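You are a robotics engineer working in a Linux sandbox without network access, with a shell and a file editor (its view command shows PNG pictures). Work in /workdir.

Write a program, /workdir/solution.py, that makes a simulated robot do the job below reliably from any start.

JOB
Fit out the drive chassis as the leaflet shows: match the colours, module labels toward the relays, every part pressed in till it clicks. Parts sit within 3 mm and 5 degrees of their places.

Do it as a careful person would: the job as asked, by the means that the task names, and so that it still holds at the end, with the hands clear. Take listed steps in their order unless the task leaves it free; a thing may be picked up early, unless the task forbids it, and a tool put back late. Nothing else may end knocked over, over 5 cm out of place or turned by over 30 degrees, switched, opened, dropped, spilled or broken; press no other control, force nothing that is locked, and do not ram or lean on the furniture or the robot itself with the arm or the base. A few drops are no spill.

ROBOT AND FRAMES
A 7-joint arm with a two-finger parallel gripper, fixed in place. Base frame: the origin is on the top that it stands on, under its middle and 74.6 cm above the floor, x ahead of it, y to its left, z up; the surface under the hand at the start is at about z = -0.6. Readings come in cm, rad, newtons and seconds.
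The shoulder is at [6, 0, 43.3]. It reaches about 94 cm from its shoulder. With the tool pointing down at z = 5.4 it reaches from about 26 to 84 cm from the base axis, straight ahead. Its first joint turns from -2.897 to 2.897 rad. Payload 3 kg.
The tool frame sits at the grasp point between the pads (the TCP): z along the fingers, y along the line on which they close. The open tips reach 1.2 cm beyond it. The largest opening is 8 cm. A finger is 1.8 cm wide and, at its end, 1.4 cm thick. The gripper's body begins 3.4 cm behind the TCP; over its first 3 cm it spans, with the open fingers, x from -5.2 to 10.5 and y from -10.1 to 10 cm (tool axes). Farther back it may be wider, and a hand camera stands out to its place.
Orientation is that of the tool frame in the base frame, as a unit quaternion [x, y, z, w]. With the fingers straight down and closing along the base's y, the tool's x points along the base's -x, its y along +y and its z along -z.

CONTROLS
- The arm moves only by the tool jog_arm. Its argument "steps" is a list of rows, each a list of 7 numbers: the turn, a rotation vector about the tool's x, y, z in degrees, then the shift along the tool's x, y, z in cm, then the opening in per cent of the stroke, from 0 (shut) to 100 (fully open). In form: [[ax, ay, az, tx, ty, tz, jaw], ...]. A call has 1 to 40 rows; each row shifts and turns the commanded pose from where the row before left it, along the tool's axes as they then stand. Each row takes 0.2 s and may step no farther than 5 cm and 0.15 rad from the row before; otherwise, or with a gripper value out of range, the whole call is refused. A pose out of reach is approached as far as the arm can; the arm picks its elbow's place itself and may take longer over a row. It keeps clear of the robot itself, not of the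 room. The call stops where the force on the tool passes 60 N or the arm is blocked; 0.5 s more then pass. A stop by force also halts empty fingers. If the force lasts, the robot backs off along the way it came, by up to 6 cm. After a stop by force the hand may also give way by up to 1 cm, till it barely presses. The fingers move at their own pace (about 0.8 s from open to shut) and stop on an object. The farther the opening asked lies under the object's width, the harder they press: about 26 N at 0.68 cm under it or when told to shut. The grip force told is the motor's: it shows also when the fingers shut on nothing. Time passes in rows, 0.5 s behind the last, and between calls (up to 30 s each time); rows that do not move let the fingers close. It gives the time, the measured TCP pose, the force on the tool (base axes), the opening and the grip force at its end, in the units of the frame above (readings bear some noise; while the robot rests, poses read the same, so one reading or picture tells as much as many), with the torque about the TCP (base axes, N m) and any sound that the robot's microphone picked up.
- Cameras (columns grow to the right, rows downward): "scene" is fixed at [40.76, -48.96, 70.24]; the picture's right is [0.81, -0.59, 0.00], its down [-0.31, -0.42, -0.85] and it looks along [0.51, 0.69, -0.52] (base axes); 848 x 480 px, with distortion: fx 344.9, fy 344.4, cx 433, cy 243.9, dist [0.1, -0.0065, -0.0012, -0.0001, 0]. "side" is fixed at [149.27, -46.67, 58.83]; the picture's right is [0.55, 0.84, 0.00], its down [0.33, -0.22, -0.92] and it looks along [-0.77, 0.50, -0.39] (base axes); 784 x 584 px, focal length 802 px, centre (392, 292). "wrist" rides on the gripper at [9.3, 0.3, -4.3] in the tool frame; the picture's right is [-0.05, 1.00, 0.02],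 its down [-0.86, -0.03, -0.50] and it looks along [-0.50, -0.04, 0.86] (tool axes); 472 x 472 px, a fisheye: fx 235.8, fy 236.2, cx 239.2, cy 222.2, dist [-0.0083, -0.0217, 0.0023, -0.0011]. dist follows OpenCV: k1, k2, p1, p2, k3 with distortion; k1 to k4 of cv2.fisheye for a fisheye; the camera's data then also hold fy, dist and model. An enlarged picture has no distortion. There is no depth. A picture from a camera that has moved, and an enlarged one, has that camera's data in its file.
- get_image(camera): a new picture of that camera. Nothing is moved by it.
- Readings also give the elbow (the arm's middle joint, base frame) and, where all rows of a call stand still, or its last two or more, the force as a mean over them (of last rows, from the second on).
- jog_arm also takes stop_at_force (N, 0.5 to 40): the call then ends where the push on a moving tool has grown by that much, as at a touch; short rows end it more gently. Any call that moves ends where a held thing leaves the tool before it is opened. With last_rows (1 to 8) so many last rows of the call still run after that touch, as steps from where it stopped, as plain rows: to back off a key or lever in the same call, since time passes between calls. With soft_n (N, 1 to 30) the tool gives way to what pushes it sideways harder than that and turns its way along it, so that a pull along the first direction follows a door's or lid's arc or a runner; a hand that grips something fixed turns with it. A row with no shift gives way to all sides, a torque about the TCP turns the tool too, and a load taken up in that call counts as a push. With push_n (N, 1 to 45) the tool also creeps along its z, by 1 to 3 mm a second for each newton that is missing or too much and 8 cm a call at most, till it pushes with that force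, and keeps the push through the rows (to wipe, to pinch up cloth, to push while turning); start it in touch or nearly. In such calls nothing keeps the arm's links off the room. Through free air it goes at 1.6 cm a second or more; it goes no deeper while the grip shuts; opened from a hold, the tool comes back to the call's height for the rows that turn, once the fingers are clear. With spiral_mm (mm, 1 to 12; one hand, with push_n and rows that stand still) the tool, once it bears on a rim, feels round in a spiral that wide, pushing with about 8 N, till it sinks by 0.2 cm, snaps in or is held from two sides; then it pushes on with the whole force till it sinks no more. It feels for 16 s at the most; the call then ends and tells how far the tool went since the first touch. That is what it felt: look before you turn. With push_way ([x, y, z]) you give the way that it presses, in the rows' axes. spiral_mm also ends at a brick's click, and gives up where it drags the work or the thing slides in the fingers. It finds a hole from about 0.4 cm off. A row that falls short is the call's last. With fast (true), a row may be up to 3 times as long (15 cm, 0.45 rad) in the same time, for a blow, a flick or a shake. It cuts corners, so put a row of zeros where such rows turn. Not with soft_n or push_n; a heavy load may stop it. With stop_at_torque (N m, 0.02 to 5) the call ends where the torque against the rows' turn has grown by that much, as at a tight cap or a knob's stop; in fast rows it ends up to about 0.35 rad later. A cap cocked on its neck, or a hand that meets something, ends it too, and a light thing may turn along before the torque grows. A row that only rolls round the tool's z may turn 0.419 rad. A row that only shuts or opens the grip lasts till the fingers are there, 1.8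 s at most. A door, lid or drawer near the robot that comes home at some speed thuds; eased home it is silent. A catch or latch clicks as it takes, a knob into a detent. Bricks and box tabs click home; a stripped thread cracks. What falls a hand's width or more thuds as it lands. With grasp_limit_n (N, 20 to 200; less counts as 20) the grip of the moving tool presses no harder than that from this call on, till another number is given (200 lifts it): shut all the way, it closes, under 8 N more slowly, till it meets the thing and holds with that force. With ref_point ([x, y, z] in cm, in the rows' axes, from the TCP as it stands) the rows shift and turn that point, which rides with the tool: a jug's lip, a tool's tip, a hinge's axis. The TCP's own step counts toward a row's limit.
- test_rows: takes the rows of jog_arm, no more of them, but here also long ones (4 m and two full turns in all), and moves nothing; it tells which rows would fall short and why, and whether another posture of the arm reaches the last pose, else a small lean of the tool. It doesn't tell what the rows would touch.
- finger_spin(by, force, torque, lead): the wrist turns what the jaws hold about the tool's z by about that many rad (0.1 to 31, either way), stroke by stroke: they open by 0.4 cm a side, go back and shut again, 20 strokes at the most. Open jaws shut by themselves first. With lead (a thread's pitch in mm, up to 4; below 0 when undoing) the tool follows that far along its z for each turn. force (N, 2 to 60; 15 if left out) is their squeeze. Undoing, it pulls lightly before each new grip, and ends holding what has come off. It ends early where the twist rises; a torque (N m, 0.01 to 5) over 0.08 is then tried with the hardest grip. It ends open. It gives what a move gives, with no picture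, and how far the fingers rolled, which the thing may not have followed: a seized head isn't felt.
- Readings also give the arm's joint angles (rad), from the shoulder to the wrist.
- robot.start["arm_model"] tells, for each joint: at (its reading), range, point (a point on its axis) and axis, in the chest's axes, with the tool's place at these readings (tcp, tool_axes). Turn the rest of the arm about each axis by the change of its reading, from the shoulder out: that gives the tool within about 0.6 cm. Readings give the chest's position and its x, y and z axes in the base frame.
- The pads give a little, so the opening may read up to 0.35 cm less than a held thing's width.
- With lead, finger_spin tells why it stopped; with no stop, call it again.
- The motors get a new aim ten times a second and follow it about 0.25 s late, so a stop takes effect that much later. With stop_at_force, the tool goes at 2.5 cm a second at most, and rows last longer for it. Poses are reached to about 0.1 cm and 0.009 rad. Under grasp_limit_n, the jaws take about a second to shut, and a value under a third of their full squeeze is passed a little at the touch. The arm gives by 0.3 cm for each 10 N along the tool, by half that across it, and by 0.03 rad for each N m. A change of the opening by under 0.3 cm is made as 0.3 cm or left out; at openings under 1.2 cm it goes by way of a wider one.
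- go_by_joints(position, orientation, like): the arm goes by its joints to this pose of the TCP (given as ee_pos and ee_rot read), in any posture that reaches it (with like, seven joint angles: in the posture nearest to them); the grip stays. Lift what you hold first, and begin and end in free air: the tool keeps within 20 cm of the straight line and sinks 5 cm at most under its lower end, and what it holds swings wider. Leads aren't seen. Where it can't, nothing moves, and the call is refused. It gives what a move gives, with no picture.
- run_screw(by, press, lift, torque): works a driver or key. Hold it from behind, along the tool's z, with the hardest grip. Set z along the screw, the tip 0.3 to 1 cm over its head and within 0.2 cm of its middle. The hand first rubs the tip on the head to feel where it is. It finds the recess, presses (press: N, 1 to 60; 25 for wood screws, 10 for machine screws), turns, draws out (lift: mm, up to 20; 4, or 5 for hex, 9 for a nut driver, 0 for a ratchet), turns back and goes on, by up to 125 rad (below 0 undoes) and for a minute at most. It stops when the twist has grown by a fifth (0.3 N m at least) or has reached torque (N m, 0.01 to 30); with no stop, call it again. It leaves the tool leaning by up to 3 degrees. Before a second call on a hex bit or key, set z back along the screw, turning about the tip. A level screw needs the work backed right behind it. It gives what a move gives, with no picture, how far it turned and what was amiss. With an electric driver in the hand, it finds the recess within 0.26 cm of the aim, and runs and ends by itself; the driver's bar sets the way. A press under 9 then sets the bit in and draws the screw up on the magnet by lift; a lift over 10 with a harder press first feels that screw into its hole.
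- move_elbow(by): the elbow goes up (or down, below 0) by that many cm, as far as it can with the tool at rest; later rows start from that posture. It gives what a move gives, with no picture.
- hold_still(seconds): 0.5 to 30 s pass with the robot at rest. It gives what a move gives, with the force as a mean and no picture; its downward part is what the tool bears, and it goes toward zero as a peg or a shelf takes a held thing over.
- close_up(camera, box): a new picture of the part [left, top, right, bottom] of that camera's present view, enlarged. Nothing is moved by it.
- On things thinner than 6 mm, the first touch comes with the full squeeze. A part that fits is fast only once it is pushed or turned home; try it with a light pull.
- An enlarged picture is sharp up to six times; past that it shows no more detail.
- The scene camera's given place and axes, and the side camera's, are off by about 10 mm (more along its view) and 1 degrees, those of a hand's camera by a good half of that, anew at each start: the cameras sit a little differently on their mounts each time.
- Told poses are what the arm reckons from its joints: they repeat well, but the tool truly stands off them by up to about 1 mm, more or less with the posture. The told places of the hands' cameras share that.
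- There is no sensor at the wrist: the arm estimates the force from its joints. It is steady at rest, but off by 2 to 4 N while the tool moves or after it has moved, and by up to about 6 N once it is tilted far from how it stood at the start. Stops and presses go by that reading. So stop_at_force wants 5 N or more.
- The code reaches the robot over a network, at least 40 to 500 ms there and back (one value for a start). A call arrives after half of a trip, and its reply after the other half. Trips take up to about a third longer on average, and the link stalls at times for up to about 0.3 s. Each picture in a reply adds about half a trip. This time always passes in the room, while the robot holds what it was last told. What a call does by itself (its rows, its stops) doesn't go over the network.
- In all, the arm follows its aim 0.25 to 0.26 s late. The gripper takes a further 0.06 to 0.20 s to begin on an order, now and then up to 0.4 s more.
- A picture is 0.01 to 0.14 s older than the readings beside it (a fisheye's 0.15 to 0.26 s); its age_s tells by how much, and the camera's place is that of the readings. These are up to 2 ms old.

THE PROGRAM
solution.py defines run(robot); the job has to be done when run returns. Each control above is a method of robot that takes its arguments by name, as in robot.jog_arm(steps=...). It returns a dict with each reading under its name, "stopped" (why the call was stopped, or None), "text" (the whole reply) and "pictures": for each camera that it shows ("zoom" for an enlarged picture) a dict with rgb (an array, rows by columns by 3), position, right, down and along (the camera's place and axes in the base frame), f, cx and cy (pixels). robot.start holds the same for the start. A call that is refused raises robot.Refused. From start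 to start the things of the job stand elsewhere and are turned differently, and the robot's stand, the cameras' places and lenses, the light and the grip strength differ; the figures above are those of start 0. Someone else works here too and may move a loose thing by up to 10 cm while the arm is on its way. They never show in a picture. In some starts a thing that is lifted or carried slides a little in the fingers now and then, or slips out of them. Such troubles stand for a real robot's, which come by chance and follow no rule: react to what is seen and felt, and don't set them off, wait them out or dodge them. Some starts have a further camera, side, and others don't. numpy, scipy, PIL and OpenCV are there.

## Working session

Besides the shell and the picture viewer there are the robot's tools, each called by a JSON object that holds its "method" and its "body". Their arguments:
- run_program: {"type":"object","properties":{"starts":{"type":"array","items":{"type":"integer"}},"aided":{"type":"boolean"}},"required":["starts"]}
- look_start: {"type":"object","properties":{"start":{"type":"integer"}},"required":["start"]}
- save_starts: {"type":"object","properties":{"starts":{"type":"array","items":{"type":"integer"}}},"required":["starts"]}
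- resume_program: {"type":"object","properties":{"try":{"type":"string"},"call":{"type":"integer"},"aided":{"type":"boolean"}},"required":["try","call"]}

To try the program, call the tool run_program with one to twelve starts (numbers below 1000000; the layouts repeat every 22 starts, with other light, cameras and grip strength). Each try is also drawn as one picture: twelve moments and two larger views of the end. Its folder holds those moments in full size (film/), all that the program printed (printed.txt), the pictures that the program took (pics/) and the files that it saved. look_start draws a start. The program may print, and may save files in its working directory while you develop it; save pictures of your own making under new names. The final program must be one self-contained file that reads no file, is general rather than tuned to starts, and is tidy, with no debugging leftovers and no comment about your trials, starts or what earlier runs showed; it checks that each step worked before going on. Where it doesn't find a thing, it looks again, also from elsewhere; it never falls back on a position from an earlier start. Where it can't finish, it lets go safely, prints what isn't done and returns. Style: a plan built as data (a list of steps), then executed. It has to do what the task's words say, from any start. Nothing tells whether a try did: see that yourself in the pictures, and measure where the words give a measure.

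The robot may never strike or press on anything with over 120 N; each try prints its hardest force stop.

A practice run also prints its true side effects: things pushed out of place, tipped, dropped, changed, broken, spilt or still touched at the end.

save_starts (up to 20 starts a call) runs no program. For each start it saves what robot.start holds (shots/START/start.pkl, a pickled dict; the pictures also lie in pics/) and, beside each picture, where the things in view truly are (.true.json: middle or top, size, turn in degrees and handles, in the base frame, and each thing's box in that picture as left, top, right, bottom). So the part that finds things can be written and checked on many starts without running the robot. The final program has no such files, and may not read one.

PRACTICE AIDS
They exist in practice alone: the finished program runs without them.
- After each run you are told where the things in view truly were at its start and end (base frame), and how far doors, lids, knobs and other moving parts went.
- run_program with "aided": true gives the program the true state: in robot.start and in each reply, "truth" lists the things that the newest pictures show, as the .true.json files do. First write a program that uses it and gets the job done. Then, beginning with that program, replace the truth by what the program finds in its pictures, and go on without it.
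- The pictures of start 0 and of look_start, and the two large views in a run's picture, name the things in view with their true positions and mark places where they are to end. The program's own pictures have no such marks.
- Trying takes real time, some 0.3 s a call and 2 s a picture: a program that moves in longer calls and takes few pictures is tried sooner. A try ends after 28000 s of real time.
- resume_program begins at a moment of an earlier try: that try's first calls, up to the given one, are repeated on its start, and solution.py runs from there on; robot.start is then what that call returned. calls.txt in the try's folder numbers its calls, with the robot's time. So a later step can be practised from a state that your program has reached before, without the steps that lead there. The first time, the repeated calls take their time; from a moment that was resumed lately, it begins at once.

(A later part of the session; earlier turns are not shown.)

```bash
cd /workdir/dev; W=170 ./lg 033_start268 1478 1945 'truth (plug-in|red|blue|clock|drive|chassis)|\. (go_|hol|jog)|sight' | head -120
```

```text
[1479] push True True peak 21.9 left -0.12
[1480] truth orange drive module (50.3, 16.0, 3.7) 111.0 1
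[1480] truth orange terminal plug (49.1, 15.7, 7.2) -69.0 2
[1480] let go at [49.23 15.49 7.15] up[-0. 0. 1.] in holder [-0. -0.05 -0.13] click True
[1492] refit chassis 0.74 d[-0. 0.03 0.01] r[-0. 0. 0.]
[1498] INSPECT orange plug [49.18 15.48 7.28] 0.91 [49.15 15.52 7.25] up[0.1 0.01 0.99]
[1498] CHECK orange plug False 0.91
[1498] PLAN orange plug x+5/+0 o1.6 w1.54>seat:1 tcp[0. 0. 1.35] to[49.18 15.5 7.29] 1930
[1508] truth orange terminal plug (49.1, 15.6, 7.2) -69.0 1
[1509] truth orange drive module (50.3, 16.0, 5.6) 111.0 1
[1509] truth orange terminal plug (49.1, 15.6, 9.2) -69.0 1
[1510] truth orange drive module (50.2, 16.0, 8.6) 111.0 1
[1510] truth orange terminal plug (49.0, 15.6, 12.1) -69.0 2
[1511] truth white power module (52.2, 10.9, 3.7) 111.0 1
[1511] truth orange drive module (49.7, 14.5, 8.5) 22.0 5
[1511] truth white terminal plug (51.0, 10.4, 7.2) -69.0 2
[1511] truth orange terminal plug (49.0, 15.6, 12.2) -159.0 5
[1512] truth orange drive module (48.3, 14.9, 8.5) -68.0 8
[1512] truth white terminal plug (51.0, 10.4, 7.2) -69.0 3
[1512] truth orange terminal plug (49.1, 15.5, 12.3) 111.0 4
[1513] truth orange terminal plug (49.0, 15.5, 12.3) 111.0 4
[1514] measure 0.83 d[ 0.04 -0.01 -0.11] r[ 0.4 -6. 0. ] [49.12 15.48 12.42] up[-0.01 -0.1 0.99]
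[1515] SETBACK the orange module isn't where it was
orange plug: the orange module isn't where it was
[1517] measure 0.81 d[-0.02 -0.01 0.02] r[0. 0. 0.1] [49.14 15.47 12.4 ] up[-0.01 -0.1 0.99]
[1517] PLAN orange plug x+0/+6 o1.6 w1.54>seat:3 tcp[ 0.01 -0.06 1.22] to[49.18 15.5 7.29] 1965
[1518] truth orange drive module (49.4, 14.5, 8.4) -8.0 9
[1518] truth orange terminal plug (49.1, 15.4, 12.2) 171.0 6
[1519] truth orange drive module (50.3, 15.2, 8.4) 52.0 8
[1519] truth orange terminal plug (49.2, 15.5, 12.2) -129.0 7
[1520] truth orange drive module (50.4, 16.3, 8.6) 112.0 4
[1520] truth orange terminal plug (49.2, 15.6, 12.3) -69.0 6
[1521] truth orange drive module (50.3, 16.3, 8.6) 112.0 4
[1522] measure 0.81 d[-0.02 -0.02 -0. ] r[ 0. -0.1 0.1] [49.18 15.55 12.33] up[-0. -0.01 1. ]
[1523] SETBACK the orange module isn't where it was
orange plug: the orange module isn't where it was
[1525] truth orange drive module (57.7, 19.9, 2.7) -74.0 90
[1525] truth white terminal plug (51.1, 10.3, 7.3) -71.0 7
[1525] truth orange terminal plug (63.1, -0.4, 10.4) -70.0 4
[1527] truth orange terminal plug (63.1, -0.4, 4.9) -70.0 4
[1529] truth orange terminal plug (63.0, -0.5, 2.3) -70.0 4
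[1530] truth orange terminal plug (63.1, -0.5, 2.3) -70.0 0
[1530] let go at [62.93 -0.57 2.63] up[ 0. -0.01 1. ] in holder [-20.71 -7.5 -4.85] click False
[1586] refit chassis 0.63 d[-0. -0.01 -0.01] r[-0. -0. -0.]
[1595] INSPECT orange module [50.35 15.93 3.77] 0.94 [57.77 19.77 2.72] up[ 1. -0. -0.01]
[1604] refit module tray 0.99 d[-0.01 0.02 0.05] r[-0. -0. 0.]
[1610] INSPECT orange plug [62.93 -0.57 2.63] 0.96 [63.12 -0.51 2.28] up[-0.02 0.01 1. ]
[1610] PLAN orange module y+0/+0 o1.6 w6.15>lie:13 tcp[ 1.42 0. -0.79] to[ 54. -29. 0.28] 2086
[1619] truth orange drive module (57.7, 19.8, 2.7) -19.0 90
[1620] truth orange drive module (57.7, 19.8, 4.7) -113.0 90
[1620] truth white terminal plug (51.1, 10.3, 7.3) -71.0 6
[1621] truth orange drive module (57.7, 19.8, 10.6) -58.0 90
[1622] truth orange drive module (61.4, -5.3, 10.4) 106.0 89
[1623] truth orange drive module (54.0, -29.0, 10.2) 98.0 89
[1624] truth orange drive module (54.0, -29.0, 10.2) 100.0 89
[1625] truth orange drive module (54.0, -29.0, 10.2) 99.0 89
[1625] measure 0.99 d[0.03 0.02 0.06] r[-0.1 0.4 0.1] [ 54. -29.05 10.22] up[1. 0. 0.01]
[1626] truth orange drive module (54.1, -28.9, 2.7) 163.0 90
[1627] truth orange drive module (54.0, -28.9, 2.7) 163.0 90
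[1627] measure 0.96 d[-0.01 -0. -0.02] r[-0. 0.1 -0.1] [ 54.04 -28.97 2.73] up[ 1. -0. 0.]
[1628] truth orange drive module (54.0, -28.9, 2.0) 164.0 90
[1629] truth orange drive module (54.0, -28.9, 1.7) 163.0 90
[1630] truth orange drive module (54.1, -28.9, 0.3) 152.0 90
[1631] truth orange drive module (54.1, -28.9, 0.3) 122.0 90
[1631] let go at [ 54.03 -29.01 0.28] up[ 1. -0. 0.] in holder [-45.13 12.85 -3.49] click False
[1633] PLAN orange module y-30/+60 o1.6 w6.15>stand:6 tcp[0.82 0. 0.94] to[ 54. -30.5 2.01] 2124
[1644] truth orange drive module (54.0, -28.9, 0.3) -38.0 90
[1645] truth orange drive module (53.9, -28.7, 0.3) 119.0 90
[1646] SETBACK stopped in row 1: the held thing left the tool; the commanded pose is now the measured one
orange module: stopped in row 1: the held thing left the tool; the commanded pose is now the measured one
[1648] let go at [ 54.04 -29.01 2.47] up[ 1. -0. -0.] in holder [-45.14 12.84 -1.21] click False
[1657] INSPECT orange module [ 54.04 -29.01 0.03] 0.95 [ 53.94 -28.73 0.31] up[ 1. -0. -0.]
[1657] PLAN orange module y-30/+60 o1.6 w6.15>stand:6 tcp[0.82 0. 0.94] to[ 54. -30.5 2.01] 2151
[1667] truth orange drive module (54.0, -28.7, 0.3) 4.0 90
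[1668] truth orange drive module (54.0, -28.6, 2.4) 116.0 90
[1669] truth orange drive module (54.0, -28.7, 10.3) 47.0 90
[1670] truth orange drive module (54.0, -28.7, 15.1) 25.0 90
[1671] truth orange drive module (52.9, -30.1, 14.8) 94.0 68
[1672] truth orange drive module (52.9, -28.3, 14.8) 73.0 53
[1673] truth orange drive module (53.7, -28.9, 14.7) 51.0 32
[1674] truth orange drive module (54.0, -30.4, 15.0) 30.0 0
[1675] truth orange drive module (54.0, -30.5, 12.0) 30.0 0
[1677] measure 0.97 d[ 0.04 -0.04 -0. ] r[-0.1 -0. 0.1] [ 53.99 -30.53 12.05] up[0. 0. 1.]
[1678] truth orange drive module (53.9, -30.5, 4.3) 30.0 0
[1679] measure 0.97 d[-0.02 0.04 0. ] r[-0. 0. 0.] [ 53.93 -30.53 4.38] up[ 0. -0. 1.]
[1680] truth orange drive module (53.9, -30.5, 3.6) 30.0 0
[1681] truth orange drive module (53.9, -30.5, 3.4) 30.0 0
[1682] truth orange drive module (54.0, -30.5, 2.0) 30.0 0
[1683] let go at [ 53.98 -30.6 2.11] up[ 0. -0. 1.] in holder [-46.67 13.48 -1.59] click False
[1685] PLAN orange module x+0/+0 o1.6 w2.50>seat:1 tcp[0. 0.79 1.89] to[50.38 15.93 3.63] 2199
[1698] truth orange drive module (54.0, -30.5, 4.0) 30.0 0
[1700] truth orange drive module (50.4, 16.0, 13.1) 111.0 0
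[1701] truth orange drive module (50.4, 16.0, 12.1) 111.0 0
[1703] measure 0.87 d[-0.01 -0.01 0.02] r[-0. 0.1 0.1] [50.42 15.91 12.15] up[-0. 0. 1.]
[1704] refit chassis 0.8 d[ 0.02 -0. -0.01] r[0. 0. 0.]
[1705] truth orange drive module (50.4, 15.9, 7.3) 111.0 0
[1706] measure 0.87 d[-0.01 -0.01 -0.02] r[-0. -0. 0.] [50.43 15.89 7.39] up[-0. 0. 1.]
[1707] refit chassis 0.78 d[-0.01 0.01 -0. ] r[-0. -0. -0.]
[1708] truth orange drive module (50.5, 16.0, 6.6) 111.0 0
[1709] truth orange drive module (50.4, 16.0, 6.2) 111.0 0
[1710] truth orange drive module (50.4, 16.0, 4.1) 111.0 3
[1710] truth white terminal plug (51.1, 10.3, 7.3) -70.0 6
[1712] truth orange drive module (50.4, 16.0, 4.1) 111.0 2
[1712] truth white terminal plug (51.1, 10.4, 7.3) -70.0 6
[1716] push False False peak 22.0 left 1.19
[1717] truth orange drive module (50.3, 16.1, 6.7) 111.0 2
[1718] measure 0.87 d[0.02 0.02 0.65] r[-0.4 2.2 -0.2] [50.3 16.05 6.73] up[0.01 0.04 1. ]
[1719] truth orange drive module (50.3, 16.1, 6.6) 111.0 2
[1719] refit chassis 0.77 d[ 0. -0. -0.01] r[ 0. -0. -0.]
[1720] truth orange drive module (50.3, 16.1, 6.6) 111.0 0
[1721] truth orange drive module (50.4, 16.1, 6.2) 111.0 0
[1721] truth white terminal plug (51.1, 10.4, 7.3) -70.0 5
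[1722] truth orange drive module (50.4, 16.0, 5.4) 111.0 0
[1723] truth orange drive module (50.4, 16.0, 5.0) 111.0 0
[1724] truth orange drive module (50.4, 16.0, 4.9) 111.0 0
[1725] truth orange drive module (50.4, 16.0, 4.5) 111.0 0
[1726] truth orange drive module (50.4, 16.0, 4.4) 111.0 0
[1727] truth orange drive module (50.4, 16.0, 4.2) 111.0 0
[1728] truth teal drive module (46.6, 26.1, 3.7) 111.0 0
[1729] truth orange drive module (50.4, 16.0, 3.9) 111.0 0
```

```bash
cd /workdir/dev; W=150 ./lg 033_start268 1850 1935 'truth (plug-in|red|blue|clock|drive|chassis|white|orange|yellow)|\. (hol)|sight' | head -40; grep -n "truth white terminal" ../runs/033_start268/log.txt | tail -3; cat a19.py
```

```text
[1850] . jog 3 [47.17 20.49 13.32] F [-0. 0. 2.] w 2.76 0 
[1851] CHECK yellow plug True 0.94
[1851] PLAN teal plug y+0/+0 o1.6 w3.07>lie:13 tcp[0.91 0. 0.52] to[63. -9.5 1.72] 2491
[1852] . jog 1 [47.18 20.49 13.29] F [-0. 0. 2.] w 4.68 0 
[1853] . go_ 0 [53.43 28.01 12.2 ] F [-0. 1. 3.] w 4.68 0 
[1854] . go_ 0 [57.6 36.12 11.17] F [1. 1. 1.] w 4.68 0 
[1855] . go_ 0 [59.26 44.58 10.16] F [-0. -0. 0.] w 4.68 0 
[1858] . jog 16 12 [59.34 44.56 2.4 ] F [-1. 2. 3.] w 4.68 0 
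[1860] . jog 2 [59.42 44.5 1.99] F [2. 0. 2.] w 4.68 0 
[1861] . jog 6 8 [59.37 44.54 0.63] F [1. 1. 2.] w 4.68 0 
[1862] truth teal terminal plug (58.8, 44.4, -0.2) 116.0 90
[1862] . jog 1 [59.38 44.53 0.75] F [2. 0. 1.] w 3.01 22 
[1863] truth teal terminal plug (58.8, 44.4, 1.8) 109.0 90
[1863] . jog 5 [59.37 44.53 2.7 ] F [-0. 2. 1.] w 3.01 23 
[1864] truth teal terminal plug (58.8, 44.4, 10.2) 99.0 90
[1864] . jog 8 [59.37 44.54 11.17] F [-1. 1. 1.] w 3.01 22 
[1865] truth teal terminal plug (92.2, 11.5, 0.7) -85.0 91
[1865] . go_ 0 [68.16 9.38 11.08] F [-1. 2. 2.] w 1.49 0 heard: thud stopped: the held thing left the tool
[1865] SETBACK the held thing left the tool; the commanded pose is now the measured one
teal plug: the held thing left the tool; the commanded pose is now the measured one
[1866] truth teal terminal plug (93.0, 12.7, -0.2) -53.0 90
[1867] . jog 1 [68.17 9.9 11.1 ] F [-1. -0. 1.] w 0.0 0 
[1867] let go at [67.7 9.98 10.15] up[ 1. 0. -0.] in holder [-23.32 -16. 3.15] click True
[1868] . go_ 0 [60.77 -5.89 16.73] F [-0. 3. 1.] w 0.0 0 
[1871] . go_ 0 [57.49 3.86 16.54] F [ 0. -0. 2.] w 0.0 0 
[1874] . go_ 0 [ 61.92 -10.8 16.58] F [2. 1. 3.] w 0.0 0 
[1876] refit module tray 0.99 d[ 0. -0.02 0.01] r[-0. -0. 0.]
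[1877] . go_ 0 [72.32 14.74 12.65] F [ 0. -0. 1.] w 0.0 0 
[1880] . go_ 0 [73.76 5.3 12.48] F [0. 3. 2.] w 0.0 0 
[1882] INSPECT teal plug [67.7 9.98 0.03] 0.14 None
[1883] . go_ 0 [ 57.5 -10.15 44.61] F [-0. 3. 1.] w 0.0 0 
[1888] . go_ 0 [55.01 18.83 44.61] F [ 1. -0. 1.] w 0.0 0 
[1893] . go_ 0 [37.61 41.97 44.63] F [-0. 1. 2.] w 0.0 0 
[1898] . go_ 0 [10.59 52.35 44.64] F [ 1. -1. -0.] w 0.0 0 
[1903] . go_ 0 [14.15 53.8 42.44] F [-1. 1. 3.] w 0.0 0 
[1904] . go_ 0 [17.35 53.54 42.21] F [-0. 1. 1.] w 0.0 0 
[1905] . go_ 0 [19.48 50.89 43.71] F [-1. 2. 2.] w 0.0 0 
[1910] . go_ 0 [43.06 37.41 43.65] F [-1. 2. 2.] w 0.0 0 
[1915] . go_ 0 [56.76 13.8 43.63] F [0. 0. 4.] w 0.0 0 
[1920] . go_ 0 [ 56.85 -13.44 43.68] F [3. 1. 2.] w 0.0 0 
1975:[1843]    truth white terminal plug (51.1, 10.5, 7.2) -70.0 3
2311:[2119]    truth white terminal plug (51.1, 10.5, 7.2) -70.0 2
2318:[2122]    truth white terminal plug (51.0, 10.5, 7.2) -70.0 2
# slips: where the hand was, where the part was found again
import re,sys,glob,numpy as np
np.set_printoptions(precision=0,suppress=True,linewidth=200)
for r in sorted(sum((glob.glob(f'/workdir/runs/{p}_start*') for p in sys.argv[1:]),[])):
    L=open(r+'/log.txt').read().split('\n'); plan=''; prev=None
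    T={int(l.split()[0]):float(l.split()[1]) for l in open(r+'/calls.txt') if l[0].isdigit()}
    takes=0; slips=0
    for i,l in enumerate(L):
        if ' PLAN ' in l and 'NONE' not in l: plan=l.split('PLAN ')[1]; takes+=1; t0=None
        m=re.match(r'\[(\d+)\] +\. (\w+) .*?\[(.*?)\]',l)
        if not m: continue
        n=int(m[1]); p=np.array(m[3].split(),float)
        if re.search(r'jog \d+ 8 \[',l): t0=T.get(n+1); path=0
        if prev is not None and plan and t0: path+=np.linalg.norm(p-prev[1])
        if 'left the tool' in l:
            slips+=1; name=re.match(r'(.*?) [xyz][+-]',plan)[1]
            f=next((re.search(r'\] [\d.]+ \[(.*?)\] up',k) for k in L[i:] if 'INSPECT '+name in k and 'None' not in k),None)
            e=np.array(f[1].split(),float) if f else p*np.nan
            a,b=prev[1][:2],p[:2]; u=np.clip((e[:2]-a)@(b-a)/((b-a)@(b-a)+1e-6),0,1)
            print(r[-12:].replace('_start',':'),n,name.split()[-1][:4],re.search(r'[xyz][+-]\d+/[+-]\d+',plan)[0],m[2],'t%.0f+%.1f'%(T[prev[0]]-t0,T[n]-T[prev[0]]),'z%.0f'%p[2],'len%.0f'%np.linalg.norm(b-a),'off%.0f'%np.linalg.norm(a+u*(b-a)-e[:2]),'r%.0f'%np.hypot(e[0]-6,e[1]))
        prev=n,p
```

```bash
cd /workdir/dev; cat src/80_planning.py
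```

```text
# ---------------------------------------------------------------- choosing grips and places

PAD = np.array(list(itertools.product(np.linspace(-0.8, 0.8, 9), [0], np.linspace(-0.5, 1.1, 9))))
PAD_MIDDLE, PAD_AREA = 0.3, 3.24
EXTRA_MOVE, AWKWARD, NO_GRIP = 3.0, 4.0, 16.0
OVERTRAVEL = 0.25
EASY_REACH = 55
TAKING, LEAVING = {1.6: 0, 1.0: 0.4, 0.6: 1.5}, {1.2: 0, 0.7: 0.2, 0.35: 1.0}


@dataclass
class Grips:
    """Ways to hold a part: tool poses in its frame, its width there, the opening to come with, the area held, costs."""
    tools: np.ndarray
    widths: np.ndarray
    openings: np.ndarray
    areas: np.ndarray
    costs: np.ndarray

    def __getitem__(self, chosen):
        return Grips(*(column[chosen] for column in vars(self).values()))

    def charged(self, extra):
        """These grips at a further cost, without those for which it is infinite."""
        return replace(self, costs=self.costs + extra)[np.isfinite(extra)]


def groups_of(rows):
    """The first of each kind of equal rows, and each row's kind."""
    _, first, kinds = np.unique(np.round(rows).astype(int), axis=0, return_index=True, return_inverse=True)
    return first, kinds


def leaning_axes(leans, step):
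    """Tool axes that point down but for these pitches and rolls, turned all round in steps of so many degrees."""
    upright = with_up(-Z, np.arange(0, 360, step))
    return np.concatenate([upright @ turn(X * roll * DEG) @ turn(Y * pitch * DEG) for pitch, roll in leans])


def grips_across(shape, axis):
    """Tool poses that close along this axis of the part, from all round it; its width there; the areas held."""
    solids = shape.solids
    high, low = solids.reach(axis).max(), -solids.reach(-axis).max()
    across = np.arange(-6, 7) * 0.16 * (shape.high[0] + 0.5)
    along = np.arange(-3, 4) * 0.46 * np.sqrt(shape.high[2])
    spots = [([0], along[2:5], along[1:]), (across, [0], along[1:]), (across, along[3:5], [0])][axis.argmax()]
    first = with_up(axis, [0])[0, 0]
    axes = np.concatenate([turn(np.outer(np.arange(0, 360, 7.5) * DEG, axis))
                           @ np.column_stack([np.cross(way, first), way, first]) for way in (axis, -axis)])
    middles = np.array(list(itertools.product(*spots)))[:, None] + (high + low) / 2 * axis
    tools = pose(axes, middles - PAD_MIDDLE * axes[:, :, 2]).reshape(-1, 4, 4)
    tools = tools[room_for(hand_boxes(high - low)[6:], tools, solids).min(1) > 0.3]

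    pads = (PAD @ tools[:, :3, :3].transpose(0, 2, 1) + tools[:, None, :3, 3]).reshape(-1, 3)
    areas = PAD_AREA
    for way in (axis, -axis):
        faces = [solids[i] for i in np.flatnonzero(solids.reach(way) > solids.reach(way).max() - 0.17)]
        touched = [face.distances(pads + np.outer((face.poses[0, :3, 3] - pads) @ axis, axis))[0] < 0 for face in faces]
        areas = np.minimum(areas, PAD_AREA * np.any(touched, 0).reshape(len(tools), -1).mean(1))
    return tools[areas > 0.2], high - low, areas[areas > 0.2]


@cache
def grips_for(shape, kind):
    """Grips on a part's opposite faces. Those from top to foot hold poorly and are a last resort."""
    sets = [grips_across(shape, axis) for axis in (X, Y, Z)]
    if kind == "battery":
        tools, width, areas = sets[0]
        centred = np.abs(tools[:, 1, 3] + PAD_MIDDLE * tools[:, 1, 2]) < 0.1
        sets[:2] = [(spin @ tools, width, (1 + centred) * areas) for spin in pose(with_up(Z, range(0, 180, 15)))]
    tools, widths, areas = zip(*sets)
    tools, widths, areas = np.concatenate(tools), np.repeat(widths, [len(a) for a in areas]), np.concatenate(areas)
    lever = np.linalg.norm(tools[:, :3, 3] + PAD_MIDDLE * tools[:, :3, 2], axis=1)
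    return Grips(tools, widths, widths + 1.0, areas, 1.2 / areas + 0.2 * lever + AWKWARD * np.abs(tools[:, 2, 1]))


def tightness(tools, openings, obstacles, boxes=slice(None)):
    """A cost for how close the hand comes to the obstacles, infinite where it would touch them."""
    costs, fingers = np.zeros(len(tools)), (np.arange(len(hand_boxes(0).poses)) < 6)[boxes]
    for opening in np.unique(openings):
        chosen = openings == opening
        spare = room_for(hand_boxes(opening)[boxes], tools[chosen], obstacles, 1.6) - np.where(fingers, 0.08, 0.2)
        costs[chosen] = np.where(spare < 0, np.inf, 2 * np.exp(-spare.clip(0) / np.where(fingers, 0.12, 0.35))).max(1)
    return costs


def best_openings(tools, widths, margins, obstacles):
    """How far to open the fingers at each of these poses, and what their tightness costs."""
    openings, costs = widths + 0.0, np.full(len(tools), np.inf)
    for margin, extra in margins.items():
        chosen = np.flatnonzero(costs > extra)
        tried = np.minimum(widths[chosen] + margin, Arm.STROKE)
        cost = tightness(tools[chosen], tried, obstacles) + extra
        better = cost <= costs[chosen]
        openings[chosen[better]], costs[chosen[better]] = tried[better], cost[better]
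    return openings, costs


@dataclass
class Goal:
    """Poses that a part may be put in, and what it costs to finish from each. A holder has a hole for it."""
    poses: np.ndarray
    costs: np.ndarray
    floor: float
    holder: Thing = None


@dataclass
class Move:
    cost: float
    grip: Grips
    T: np.ndarray
    holder: Thing


class Planner:
    """Plans the next move of a part: into its seat, else to stand it up, else to lay it where it can be stood up."""

    def __init__(self, bench, part, shunned=(), without=()):
        self.bench, self.part, self.shunned = bench, part, shunned
        overhang = [bench.leaflet.boxes()[0].moved(pose(at=-depth * Z)) for depth in (4, 8, 12)]
        self.things, self.table = sum(overhang, bench.things(part, *without)), slab(bench.table)
        self.grips = grips_for(part.shape, part.kind)

    def effort(self, tools):
        """The arm's cost for each of these tool poses, infinite where it can't come down to them."""
        return self.bench.arm.model.postures(tools, self.things + self.table, lift=10)[1]

    def strain(self, tools):
        """The effort for many poses, which similar ones share; more near poses that have failed."""
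        if not len(tools):
            return np.zeros(0)
        stretch = np.maximum(np.linalg.norm(tools[:, :3, 3] - self.bench.arm.model.shoulder, axis=1) - 82, 0) ** 2 / 5
        first, kinds = groups_of(np.c_[20 * tools[:, :3, 1], 20 * tools[:, :3, 2], stretch])
        costs = self.effort(tools[first])[kinds]
        for T in self.shunned:
            turned = 3 - dot(tools[:, :3, :3], T[:3, :3]).sum(1)
            costs += 4 * np.exp(-8 * turned - np.linalg.norm(tools[:, :3, 3] - T[:3, 3], axis=1) / 5)
        return costs

    def face_up(self, direction):
        """The part's direction that points up when it rests on the face most nearly opposite to this one."""
        face = nearest_face(direction)
        return unit(face + abs(face[0]) * SLOPE_WHEN_LYING.get(self.part.kind, 0) * Z)

    def picks(self, more=Boxes()):
        """The grips with which the part can be taken from where it is, even with more things about."""
        T, grips = self.part.T, self.grips
        grips = grips[grips.tools[:, :3, 2] @ T[2, :3] < -0.45]
        grips = grips.charged(tightness(T @ grips.tools, grips.openings, self.table))
        openings, costs = best_openings(T @ grips.tools, grips.widths, TAKING, self.things + more)
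        grips = replace(grips, openings=openings).charged(costs)
        tools = T @ grips.tools
        grips = grips.charged(self.strain(tools) + 1 + tools[:, 2, 2])
        return grips[grips.costs < NO_GRIP]

    def askew_pick(self):
        """The best grip that isn't square to the part's faces, so that it turns as the fingers shut; or None."""
        T, boxes = self.part.T, self.part.boxes()
        axes = leaning_axes(itertools.product((0, -8, 8, -16, 16, -28, 28, -40, -52), (0, -15, 15)), 7.5)
        closing, middle = axes[:, :, 1], boxes.poses[0, :3, 3]
        square = np.abs(closing @ T[:3, :3])
        ends = np.array([(boxes.reach(way).max(), -boxes.reach(-way).max()) for way in closing])
        centred = middle + (ends.mean(1) - closing @ middle)[:, None] * closing - PAD_MIDDLE * axes[:, :, 2]
        sets = [(pose(axes, centred + rise * Z + aside * np.cross(closing, Z)), np.round(ends @ (1, -1), 1),
                 30 * (1 - square.max(1)) + 2 * square[:, 2] + 2 * rise + 2 * abs(aside) + 1 + axes[:, 2, 2])
                for rise in np.arange(0, boxes.reach(Z).max() - middle[2] + 0.45, 0.25) for aside in (0, -0.6, 0.6)]
        tools, widths, costs = (np.concatenate(column) for column in zip(*sets))
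        grips = Grips(inverse(T) @ tools, widths, widths, 0 * widths, costs)
        grips = grips[np.isfinite(tightness(tools, 0 * widths, self.things + self.table, slice(6, None)))]
        obstacles = self.things + self.table + boxes.grown(-0.1)
        openings, costs = best_openings(T @ grips.tools, grips.widths, TAKING, obstacles)
        grips = replace(grips, openings=openings).charged(costs)
        grips = grips.charged(self.strain(T @ grips.tools))
        return grips[grips.costs.argmin()] if len(grips.costs) else None

    def price(self, grips, goal):
        """The cost of each grip at each pose of the goal. Only the likelier grips are worked out."""
        prices = np.full((len(grips.costs), len(goal.poses)), np.inf)
        tools = goal.poses[0] @ grips.tools
        likely = np.flatnonzero(tools[:, 2, 2] < -0.45)
        tools, openings = tools[likely], grips.widths[likely] + 0.9
        floor = slab(goal.floor)
        overhanging = 1 + tightness(tools, openings, floor, slice(8)) + tightness(tools, openings, self.table)
        guess = grips.costs[likely] + np.minimum(tightness(tools, openings, floor), overhanging)
        kinds = groups_of(np.c_[20 * tools[:, :3, 1], 20 * tools[:, :3, 2]])[1]
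        for kind in np.unique(kinds):
            guess[kinds == kind] += 0.3 * guess[kinds == kind].argsort().argsort()
        likely = likely[guess.argsort()[:min(400 // len(goal.poses), np.isfinite(guess).sum())]]

        tools = (goal.poses @ grips.tools[likely, None]).reshape(-1, 4, 4)
        widths = np.repeat(grips.widths[likely], len(goal.poses))
        costs = best_openings(tools, widths, LEAVING, self.things + self.table)[1]
        costs[np.isfinite(costs)] += self.strain(tools[np.isfinite(costs)])
        prices[likely] = costs.reshape(-1, len(goal.poses)) + grips.costs[likely, None] + goal.costs
        return prices

    def free_spots(self, count):
        """Roomy points on the mat and on the trays' tops, well within reach, and their costs."""
        bench, radius = self.bench, np.linalg.norm(self.part.shape.high[1:])
        cells = MAP_CELLS[::3, ::3][bench.from_edge[::3, ::3] > 10]
        points = np.c_[cells, np.full(len(cells), bench.table)]
        room = sum((thing.boxes() for thing in bench.trays), Boxes()).distances(points + Z).min(0) - radius
        for tray in bench.trays:
            local = apply(inverse(tray.T), points)[:, :2] / bench.scale
            slots = np.array(TRAY_SLOTS[tray.kind])
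            from_slots = (np.abs(local[:, None] - slots[:, :2]) - slots[:, 2:] / 2).max(2).min(1)
            on_top = (np.abs(local) < np.array([10, 13]) - radius).all(1) & (from_slots > min(radius, 3))
            points[on_top, 2], room[on_top] = bench.table + tray.shape.high[2], np.inf
        others = bench.things(self.part, *bench.trays)
        room = np.minimum(room, others.distances(points + Z).min(0) - radius)
        tall = (others + bench.planned()).distances(points + 8 * Z).min(0)
        overhead = (ROBOT_STAND + bench.leaflet.boxes()).distances(points + 12 * Z).min(0)
        costs = (((np.linalg.norm(cells - bench.arm.model.shoulder[:2], axis=1) - EASY_REACH) / 13) ** 2
                 + 3 * np.exp(-tall / 7) + 4 * np.exp(-overhead / 12) + 4 * np.exp(-room / 2)
                 + 0.012 * np.linalg.norm(points - self.part.T[:3, 3], axis=1)
                 + 0.012 * np.linalg.norm(points - bench.chassis.T[:3, 3], axis=1) + np.where(room > 2.5, 0, np.inf))
        for _ in range(count):
            best = costs.argmin()
            if np.isfinite(costs[best]):
                yield points[best], costs[best]
                costs[np.linalg.norm(points - points[best], axis=1) < 9] = np.inf

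    def rests(self, up):
        """Goals on free flat spots, with this direction of the part pointing up."""
        height, turns = self.part.shape.solids.reach(-up).max(), with_up(up, range(0, 360, 30))
        return [Goal(pose(turns, point + height * Z), np.full(len(turns), cost), point[2])
                for point, cost in self.free_spots(3)]

    def stands(self):
        """Goals in which the part stands. A fuse's blade is too thin for that without a slot."""
        if self.part.kind != "fuse":
            return self.rests(Z)
        bench, goals = self.bench, []
        tray, others = bench.trays[1], bench.things(self.part, *bench.fixtures)
        for x, y, width, _ in NARROW_SLOTS:
            poses = self.part.poses_in(tray.T, (x, y, TRAY_TOP + FUSE_SHOULDER))
            cost = 0.5 / width + 3 * np.exp(-bench.planned().distances(poses[:1, :3, 3]).min() / 7)
            if others.distances(poses[:1, :3, 3]).min() > 1.6:
                goals.append(Goal(poses, np.full(2, cost), bench.table + tray.shape.high[2], tray))
        return goals

    def leading_to(self, goals, next_goals, grips):
        """The goals, charged with the cost of going on from them to the next goals by these grips."""
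        if not goals or not next_goals:
            return []
        grips = grips[grips.tools[:, :3, 2] @ goals[0].poses[0, 2, :3] < -0.45]
        grips = grips[np.isfinite(tightness(goals[0].poses[0] @ grips.tools, grips.openings, slab(goals[0].floor)))]
        onward = np.min([self.price(grips, goal).min(1) for goal in next_goals], 0)
        grips = grips.charged(onward - grips.costs + EXTRA_MOVE)
        return [replace(goal, costs=self.price(grips, goal).min(0, initial=np.inf)) for goal in goals]

    def for_seating(self, grips):
        """The grips that can push the part home: from above, best on its broad sides and over its foot."""
        foot = (0, MODULE_FOOT_Y * (self.part.kind == "module"))
        lean, aside = 1 + grips.tools[:, 2, 2], np.linalg.norm(grips.tools[:, :2, 3] - foot, axis=1)
        endwise = np.abs(grips.tools[:, 1, 1]) * (self.part.kind != "battery")
        costs = 20 * lean + aside + 2.5 * endwise + 2 / grips.areas - 2 / PAD_AREA
        return grips.charged(np.where(lean < 0.16, costs, np.inf))

    def stages(self, grips, seating):
        """Yields the grips and goals for one move, each stage a move farther from the seat than the last."""
        part, seat, firm = self.part, self.part.seats(), self.grips[self.grips.costs < AWKWARD]
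        rim = seat[0, 2, 3] + part.shape.low[2] + FOOT_LENGTH[part.kind] * self.bench.scale
        seat = [Goal(shifted(seat, -OVERTRAVEL * Z), np.zeros(len(seat)), rim, part.holder)]
        if seating:
            yield self.for_seating(grips), seat
        stands = self.leading_to(self.stands(), seat, self.for_seating(firm))
        yield grips, stands
        up = part.T[2, :3]
        yield grips, [goal for side in (X, -X) if side @ up > -0.5
                      for goal in self.leading_to(self.rests(self.face_up(side)), stands, firm)]
        yield grips, [replace(goal, costs=goal.costs + 10 * EXTRA_MOVE) for goal in self.rests(self.face_up(up))]

    def best_move(self, grips, goal):
        """The cheapest move to the goal with one of these grips."""
        part, prices = self.part, self.price(grips, goal)
        grip, place = np.unravel_index(prices.argsort(axis=None)[:40], prices.shape)
        efforts = self.effort(part.T @ grips.tools[grip]) + self.effort(goal.poses[place] @ grips.tools[grip])
        costs = np.where(np.isfinite(efforts), prices[grip, place], np.inf)
        T = shifted(goal.poses[place[costs.argmin()]], OVERTRAVEL * Z * (goal.holder is part.holder))
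        return Move(costs.min(), grips[grip[costs.argmin()]], T, goal.holder)

    def choose(self, grips, seating=True):
        """The best move with one of these grips, or None."""
        moves, best = [], None
        for usable, goals in self.stages(grips, seating) if len(grips.costs) else ():
            moves += [self.best_move(usable, goal) for goal in goals if len(usable.costs)]
            best = min((move for move in moves if move.cost < np.inf), key=lambda move: move.cost, default=None)
            ideal = min((goal.costs.min() for goal in goals), default=0) + grips.costs.min()
            if best and best.cost < ideal + 2 * EXTRA_MOVE:
                break
        return best

    def refuge(self, grip):
        """The nearest pose at which the hand, turned as it is, sets the held part on a free spot; or None."""
        tool, middle = self.part.T @ grip.tools, self.part.T[:3, 3]
        part_depth = self.part.boxes().reach(-Z).max() + middle[2]
        hand_depth = hand_boxes(grip.openings).moved(tool).reach(-Z).max() + middle[2] + 0.3
        for point, _ in sorted(self.free_spots(5), key=lambda spot: np.linalg.norm(spot[0] - middle)):
            goal = shifted(tool[None], point - middle + max(part_depth, hand_depth) * Z)
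            cost = tightness(goal, grip.openings[None], self.things) + self.effort(goal)
            if hand_depth < part_depth + 2 and np.isfinite(cost[0]):
                return goal[0]
        return None

    def touches(self):
        """Tool poses that put the shut fingertips on top of the part, and their costs.

        On a small part they bear with their whole end or with one corner; an edge laid across it can catch.
        """
        part, boxes = self.part, self.part.boxes()
        middle, normal = boxes.poses[0, :3, 3], part.T[:3, :3] @ nearest_face(part.T[2, :3])
        axes = leaning_axes([(0, 0), *itertools.product((-20, 20, -40, -55), (-12, 0, 12))], 15)
        slopes = (normal @ axes)[:, :2]
        corners = np.sign(slopes) * (np.abs(slopes) > 0.13)
        usable = corners.all(1) | ~corners.any(1) | (part.kind == "module")
        lowest = dot(axes, np.c_[corners * (-0.9, -1.3), np.full(len(axes), 1.2)][:, None])[usable]
        axes, tools, costs = axes[usable], [], []
        leaning = (2.4 if part.kind == "module" else 7.0) * np.hypot(*axes[:, 2, :2].T)
        for aside in [0 * X] + [0.4 * part.shape.high[1] * heading(angle * DEG) for angle in range(0, 360, 60)]:
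            depth = boxes.first_hit(middle + aside + 9 * Z, -Z[None])[0]
            if depth < 10:
                point = middle + aside + (9 - depth) * Z
                tools += list(pose(axes, point - lowest))
                costs += list(leaning + 1.5 * aside.any() + 3 * (boxes.reach(Z).max() - point[2]))
        tools = np.reshape(tools, (-1, 4, 4))
        costs = costs + tightness(tools, np.zeros(len(tools)), self.things + self.table)
        return tools[np.isfinite(costs)], costs[np.isfinite(costs)] + self.strain(tools[np.isfinite(costs)])

    def floors(self, points):
        """The height of what is under each of these points, seen from far above."""
        eye = self.part.T[:3, 3] + 2000 * Z
        return eye[2] + (self.things + self.table).first_hit(eye, points - eye) * (points - eye)[:, 2]

    def rests_on(self, thing):
        return room_for(self.part.shape.solids, shifted(self.part.T, -0.6 * Z), thing.boxes()).min() < -0.1

    def slides(self):
        """Straight ways along which the part can slide, also up onto a tray that it is propped on.

        Gives them, the part's flat poses at their ends, and the room round it there: none where it can't lie flat.
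        """
        bench, part, up = self.bench, self.part, self.face_up(self.part.T[2, :3])
        solids, normal = part.shape.solids, part.T[:3, :3] @ up
        flat = nudged(part.T, np.r_[np.cross(normal, Z), (solids.reach(-up).max() - part.T[2, 3]) * Z])
        ways = np.array([np.outer(np.arange(0, 13, 0.5), heading(angle * DEG)) for angle in range(0, 360, 10)])

        def free_from(T):
            room = room_for(solids, shifted(T, ways + 0.3 * Z), self.things).min(2)
            return np.minimum.accumulate(room, 1) > min(0.2, room[0, 0] - 0.06)

        free = free_from(part.T)
        on_smooth_side = abs(up[0]) > 0.9 and part.T[2, 2] > -0.1
        if on_smooth_side and normal[2] < 0.98 and any(self.rests_on(tray) for tray in bench.trays):
            uphill = unit(ways) @ unit(normal * (1, 1, 0)) < -0.75
            free |= uphill & free_from(shifted(flat, (bench.table + TRAY_TOP * bench.scale) * Z))
        ways = ways[:, 3::3][free[:, 3::3]]
        floors = np.array([self.floors(part.T[:3, 3] + ways + 0.6 * part.shape.high[1] * side)
                           for side in (X, Y, -X, -Y)])
        ends = shifted(flat, ways + np.outer(floors.max(0), Z))
        return ways, ends, room_for(solids, shifted(ends, 0.3 * Z), self.things).min(1) * (np.ptp(floors, axis=0) < 0.3)

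    def awkwardness(self, ends, room):
        """Roughly how hard the part is to take at each of these flat poses."""
        part, places, grips = self.part, ends[:, :3, 3], self.grips
        grips = grips[(grips.costs < AWKWARD) & (grips.tools[:, :3, 2] @ self.face_up(part.T[2, :3]) < -0.85)]
        grips = grips[np.argsort(grips.costs)]
        grips = grips[groups_of(np.c_[2 * grips.tools[:, :3, 1], 3 * grips.tools[:, :3, 2]])[0]]
        tools = (shifted(ends, Z)[:, None] @ grips.tools).reshape(-1, 4, 4)
        taking = tightness(tools, np.tile(np.minimum(grips.widths + 2.4, 9), len(ends)), self.things.grown(0.4))
        taking = taking.reshape(len(ends), len(grips.costs)).min(1, initial=NO_GRIP)
        reach, before = (np.abs(np.linalg.norm((at - self.bench.arm.model.shoulder)[..., :2], axis=-1) - EASY_REACH)
                         for at in (places, part.T[:3, 3]))
        reach[reach > max(24, before - 3)] = np.inf
        return (np.where((room > 0.1) & (reach < 24), taking, NO_GRIP) + 2 * np.exp(-room.clip(0) / 1.5)
                + 3 * np.exp(-self.things.distances(places + 7 * Z).min(0) / 8) + 0.5 * np.maximum(reach - 21, 0))

    def drag(self, worst, former_places=()):
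        """The best pose and way for dragging the part under the fingertips, or None if that costs more than worst."""
        (tools, costs), (ways, ends, room), best = self.touches(), self.slides(), None
        tools, costs = tools[np.isfinite(costs)], costs[np.isfinite(costs)]
        rolling = NO_GRIP * (self.part.kind == "battery")
        at_ends = self.awkwardness(ends, room) + 0.12 * np.linalg.norm(ways, axis=1) + rolling
        for place in former_places:
            at_ends += 0.5 + 6 * np.exp(-np.linalg.norm(ends[:, :2, 3] - place[:2], axis=1) / 2)
        for i in at_ends.argsort()[:40]:
            if at_ends[i] + 0.5 * costs.min(initial=np.inf) < worst:
                steps = np.linspace(0, ways[i], int(np.linalg.norm(ways[i])) + 2)[1:]
                total = costs + np.max([tightness(shifted(tools, step), 0 * costs, self.things) for step in steps], 0)
                total[np.isfinite(total)] += self.strain(shifted(tools[np.isfinite(total)], ways[i]))
                if at_ends[i] + 0.5 * total.min() < worst:
                    worst, best = at_ends[i] + 0.5 * total.min(), (tools[total.argmin()], ways[i])
        return best

    def movable(self):
        """Whether there is any means at all of shifting the part."""
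        return bool(self.askew_pick() or self.drag(np.inf))

    def blocker(self):
        """The nearest loose part without which this one could be taken, or at least shifted; or None."""
        def distance(other):
            return gap(other.T, self.part.T)[0]

        loose = sorted((other for other in self.bench.parts if other is not self.part and other.T is not None
                        and not other.seated and distance(other) < 16), key=distance)
        trapped = loose and not self.movable()
        for gone in [[other] for other in loose] + [loose] * (len(loose) > 1):
            freed = Planner(self.bench, self.part, without=gone)
            if len(freed.picks().costs) or freed.drag(NO_GRIP) or trapped and freed.movable():
                return gone[0]
        return None

    def in_the_way(self):
        """Whether the part touches the chassis, or would be hard to take once the modules stand beside it."""
        part, planned = self.part, self.bench.planned()
        return self.rests_on(self.bench.chassis) or (room_for(part.shape.solids, part.T, planned, 10.0).min() < 10
                                                     and self.picks(planned).costs.min(initial=np.inf) > AWKWARD)
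```

```bash
cd /workdir/dev; export OMP_NUM_THREADS=1 OPENBLAS_NUM_THREADS=1; grep -E "INSPECT|SETBACK" ../runs/033_start268/log.txt | cut -c1-110 | awk 'NR<=22 || /battery/' | head -70; grep -E "measure|refit|sight" ../runs/033_start268/log.txt | awk '{for(i=3;i<=5;i++) if ($i ~ /^0\.[0-9]+$/) {if ($i<0.75) printf "%s %s %s %s | ", $1,$2,$3,$i; break}}'
```

```text
[83] INSPECT orange module [ 59.   -19.     0.47] 0.96 [ 59.31 -18.79   0.34] up[-1. -0.  0.]
[89] INSPECT yellow module [70.    3.5   0.47] 0.92 [69.7   3.48  0.34] up[ 1.   -0.   -0.01]
[95] INSPECT teal module [39.5   5.5   0.47] 0.96 [39.41  4.88  0.93] up[ 0.97 -0.   -0.22]
[104] INSPECT orange plug [48.5  32.5   0.13] 0.73 None
[110] INSPECT orange plug [60.5  49.    0.13] 0.9 [60.7  49.33 -0.14] up[ 1.    0.03 -0.  ]
[116] INSPECT yellow plug [48.5  32.    0.13] 0.94 [49.05 32.83 -0.1 ] up[ 1.    0.   -0.02]
[122] INSPECT teal plug [59.   44.    0.13] 0.88 [58.85 44.46 -0.13] up[ 1.    0.01 -0.01]
[128] INSPECT red fuse [28.5  50.5   0.13] 0.92 [28.8  50.97 -0.44] up[ 1.   -0.02  0.07]
[134] INSPECT blue fuse [32.   41.    0.13] 0.93 [31.17 40.03 -0.41] up[1.   0.   0.06]
[140] INSPECT battery [38.5  51.    2.03] 0.9 [38.74 51.07  2.44] up[ 0.01 -0.04 -1.  ]
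[146] INSPECT white module [ 47.5  -22.     0.47] 0.88 [ 47.51 -21.62   0.32] up[-1.   -0.   -0.01]
[152] INSPECT relay K1 [55.   36.5   0.13] 0.27 None
[158] INSPECT relay K1 [47.   40.5   2.03] 0.94 [47.   40.37  2.22] up[-0.02  0.    1.  ]
[167] INSPECT relay K2 [55.   36.5   0.13] 0.41 None
[173] INSPECT relay K2 [38.5  32.5   2.03] 0.91 [38.34 32.59  0.09] up[ 1.    0.01 -0.03]
[179] INSPECT relay K3 [55.   36.5   0.13] 0.18 None
[185] INSPECT relay K3 [40.   56.    2.03] 0.86 [40.58 56.67  0.17] up[ 1.   -0.02 -0.05]
[191] INSPECT white plug [55.   36.5   0.13] 0.94 [54.97 36.31 -0.21] up[ 1.   -0.02 -0.01]
[276] INSPECT relay K2 [36.34 29.35  0.03] 0.93 [36.1  28.88  0.13] up[ 1.   -0.   -0.03]
[291] SETBACK the held thing left the tool; the commanded pose is now the measured one
[301] INSPECT white module [ 46.48 -24.33   0.03] 0.91 [ 46.74 -27.22   0.37] up[-1.   -0.01  0.  ]
[321] SETBACK it can't be made out in the fingers
[2587] INSPECT battery [38.64 51.13  2.4 ] 0.89 [38.63 51.09  2.48] up[-0.02  0.02 -1.  ]
[2612] INSPECT battery [38.74 51.14  2.55] 0.9 [38.62 51.11  2.54] up[-0.03  0.03 -1.  ]
[2636] INSPECT battery [38.66 51.12  2.53] 0.91 [38.62 51.16  2.53] up[ 0.01 -0.05 -1.  ]
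[2662] INSPECT battery [38.65 51.14  2.44] 0.87 [38.67 51.17  2.54] up[ 0.02 -0.03 -1.  ]
[2694] INSPECT battery [38.69 51.12  1.99] 0.9 [38.71 51.35  2.48] up[-0.  0. -1.]
[2720] INSPECT battery [38.71 51.35  2.43] 0.86 [38.66 51.34  2.57] up[-0.03  0.03 -1.  ]
[2744] INSPECT battery [38.73 51.31  2.46] 0.88 [38.65 51.37  2.52] up[-0.04  0.03 -1.  ]
[2770] INSPECT battery [38.67 51.38  2.51] 0.89 [38.72 51.34  2.53] up[-0.02  0.02 -1.  ]
[2795] INSPECT battery [38.71 51.32  2.42] 0.9 [38.65 51.37  2.53] up[-0.04  0.03 -1.  ]
[2821] INSPECT battery [38.69 51.29  2.44] 0.89 [38.75 51.34  2.5 ] up[ 0.   -0.04 -1.  ]
[2843] INSPECT battery [38.7  51.39  2.52] 0.9 [38.72 51.32  2.51] up[-0.03 -0.01 -1.  ]
[3651] INSPECT battery [38.63 51.35  2.32] 0.9 [38.71 51.36  2.48] up[ 0.    0.01 -1.  ]
[3677] INSPECT battery [38.7  51.3   2.43] 0.9 [38.73 51.32  2.5 ] up[-0.03  0.02 -1.  ]
[3713] INSPECT battery [50.93 44.4   2.  ] 0.9 [52.84 44.14  1.78] up[ 0.    1.   -0.02]
[3790] INSPECT battery [53.76 29.93  2.14] 0.81 [53.73 29.92  2.12] up[ 0.   -0.01  1.  ]
[323] measure 0.63 0.63 | [403] sight 0.68 0.68 | [405] sight 0.72 0.72 | [707] refit white 0.58 | [710] refit white 0.61 | [741] refit chassis 0.74 | [1420] sight 0.56 0.56 | [1422] sight 0.57 0.57 | [1492] refit chassis 0.74 | [1586] refit chassis 0.63 | [2445] refit chassis 0.74 | [2852] refit chassis 0.68 | [3781] refit chassis 0.7 | 
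```

```bash
cd /workdir/dev; export OMP_NUM_THREADS=1 OPENBLAS_NUM_THREADS=1; W=150 ./lg 033_start268 2560 2700 'truth (plug-in|red|blue|drive|chassis|white|orange|yellow|teal)|\. (hol|go_)|refit' | head -50; grep -n "battery" -A12 src/20_shapes.py | sed -n 14,60p
```

```text
[2560] . jog 5 [54.73 26.85 10.47] F [1. 1. 1.] w 1.49 0 
[2561] CHECK blue fuse True 0.95
[2561] PLAN battery y-30/+60 o1.6 w1.61>lie:20 tcp[-0.74 0. -0.85] to[61.5 -9.5 1.76] 3689
[2562] . jog 1 [54.74 26.86 10.46] F [1. 1. 1.] w 3.19 0 
[2569] SETBACK it has moved
battery: it has moved
[2587] INSPECT battery [38.64 51.13 2.4 ] 0.89 [38.63 51.09 2.48] up[-0.02 0.02 -1. ]
[2587] PLAN battery y-31/+60 o1.6 w1.61>lie:19 tcp[ 0.74 -0. -0.85] to[61.5 -9.5 1.76] 3718
[2588] . jog 1 [35.28 60.1 14.85] F [-0. 2. 3.] w 3.19 0 
[2591] sight 0.84 d[0.19 0.08 0.11] r[ 0. 0. -1.5]
[2592] . jog 10 12 [39.43 51.45 6.19] F [-2. 2. 2.] w 3.19 0 
[2593] SETBACK it has moved
battery: it has moved
[2595] . jog 5 [39.39 51.39 8.19] F [ 0. 2. -0.] w 3.19 0 
[2596] . jog 3 [39.38 51.4 11.21] F [-1. 1. 2.] w 3.19 0 
[2612] INSPECT battery [38.74 51.14 2.55] 0.9 [38.62 51.11 2.54] up[-0.03 0.03 -1. ]
[2612] PLAN battery y-31/+60 o1.6 w1.61>lie:20 tcp[ 0.74 -0. -0.85] to[61.5 -9.5 1.76] 3746
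[2613] . jog 1 [43.08 56.83 15. ] F [-1. 1. 3.] w 3.19 0 
[2616] sight 0.82 d[ 0.05 -0. -0.04] r[ 0. -0. -1.1]
[2617] . jog 10 12 [39.17 50.59 6.15] F [-2. 1. 2.] w 3.19 0 
[2618] SETBACK it has moved
battery: it has moved
[2620] . jog 6 [39.18 50.62 8.14] F [ 1. 2. -0.] w 3.19 0 
[2621] . jog 3 [39.24 50.65 11.16] F [-1. 2. 1.] w 3.19 0 
[2636] INSPECT battery [38.66 51.12 2.53] 0.91 [38.62 51.16 2.53] up[ 0.01 -0.05 -1. ]
[2636] PLAN battery y-29/+60 o1.6 w1.61>lie:20 tcp[ 0.74 -0. -0.85] to[61.5 -9.5 1.76] 3774
[2637] . jog 1 [47.59 54.43 14.97] F [-2. 1. 1.] w 3.19 0 
[2641] SETBACK it has moved
battery: it has moved
[2662] INSPECT battery [38.65 51.14 2.44] 0.87 [38.67 51.17 2.54] up[ 0.02 -0.03 -1. ]
[2662] PLAN battery y-28/+60 o1.6 w1.61>lie:19 tcp[ 0.74 -0. -0.85] to[61.5 -9.5 1.76] 3805
[2663] . jog 1 [31.55 45.38 14.91] F [-1. 3. 2.] w 3.19 0 
[2666] sight 0.79 d[ 0.02 -0.03 -0.06] r[-0. -0. -0.5]
[2667] . jog 10 12 [39.28 51.33 6.11] F [-2. 2. 2.] w 3.19 0 
[2668] sight 0.82 d[-0.03 -0.01 -0.01] r[-0. -0. -0.8]
[2669] . jog 2 [39.29 51.36 5.76] F [-2. 1. 3.] w 3.19 0 
[2670] . jog 11 8 [39.27 51.35 3.34] F [-0. 1. 2.] w 3.19 0 
[2671] truth clock battery (38.6, 51.2, 2.6) 119.0 2
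[2671] . jog 1 [39.26 51.34 3.33] F [-0. 1. 2.] w 1.55 25 
[2672] truth clock battery (38.7, 51.2, 4.6) 119.0 2
[2672] . jog 6 [39.32 51.36 5.34] F [1. 1. 1.] w 1.55 25 
[2673] truth clock battery (38.6, 51.4, 2.6) 121.0 0
[2673] . jog 6 [39.31 51.34 10.96] F [-0. 1. 1.] w 0.0 0 stopped in row 6: the held thing left the tool
[2673] SETBACK stopped in row 6: the held thing left the tool; the commanded pose is now the measured one
battery: stopped in row 6: the held thing left the tool; the commanded pose is now the measured one
[2675] . jog 1 [39.3 51.33 10.93] F [ 1. 2. -0.] w 0.0 0 
[2675] let go at [38.69 51.12 10.08] up[ 0.02 -0.03 -1. ] in holder [26.16 6.94 8.24] click True
[2694] INSPECT battery [38.69 51.12 1.99] 0.9 [38.71 51.35 2.48] up[-0. 0. -1.]
[2694] PLAN battery y-30/+60 o1.6 w1.61>lie:19 tcp[ 0.74 -0. -0.85] to[61.5 -9.5 1.76] 3843
[2695] . jog 1 [31.98 50.23 14.41] F [-0. 0. 2.] w 3.19 0 
```

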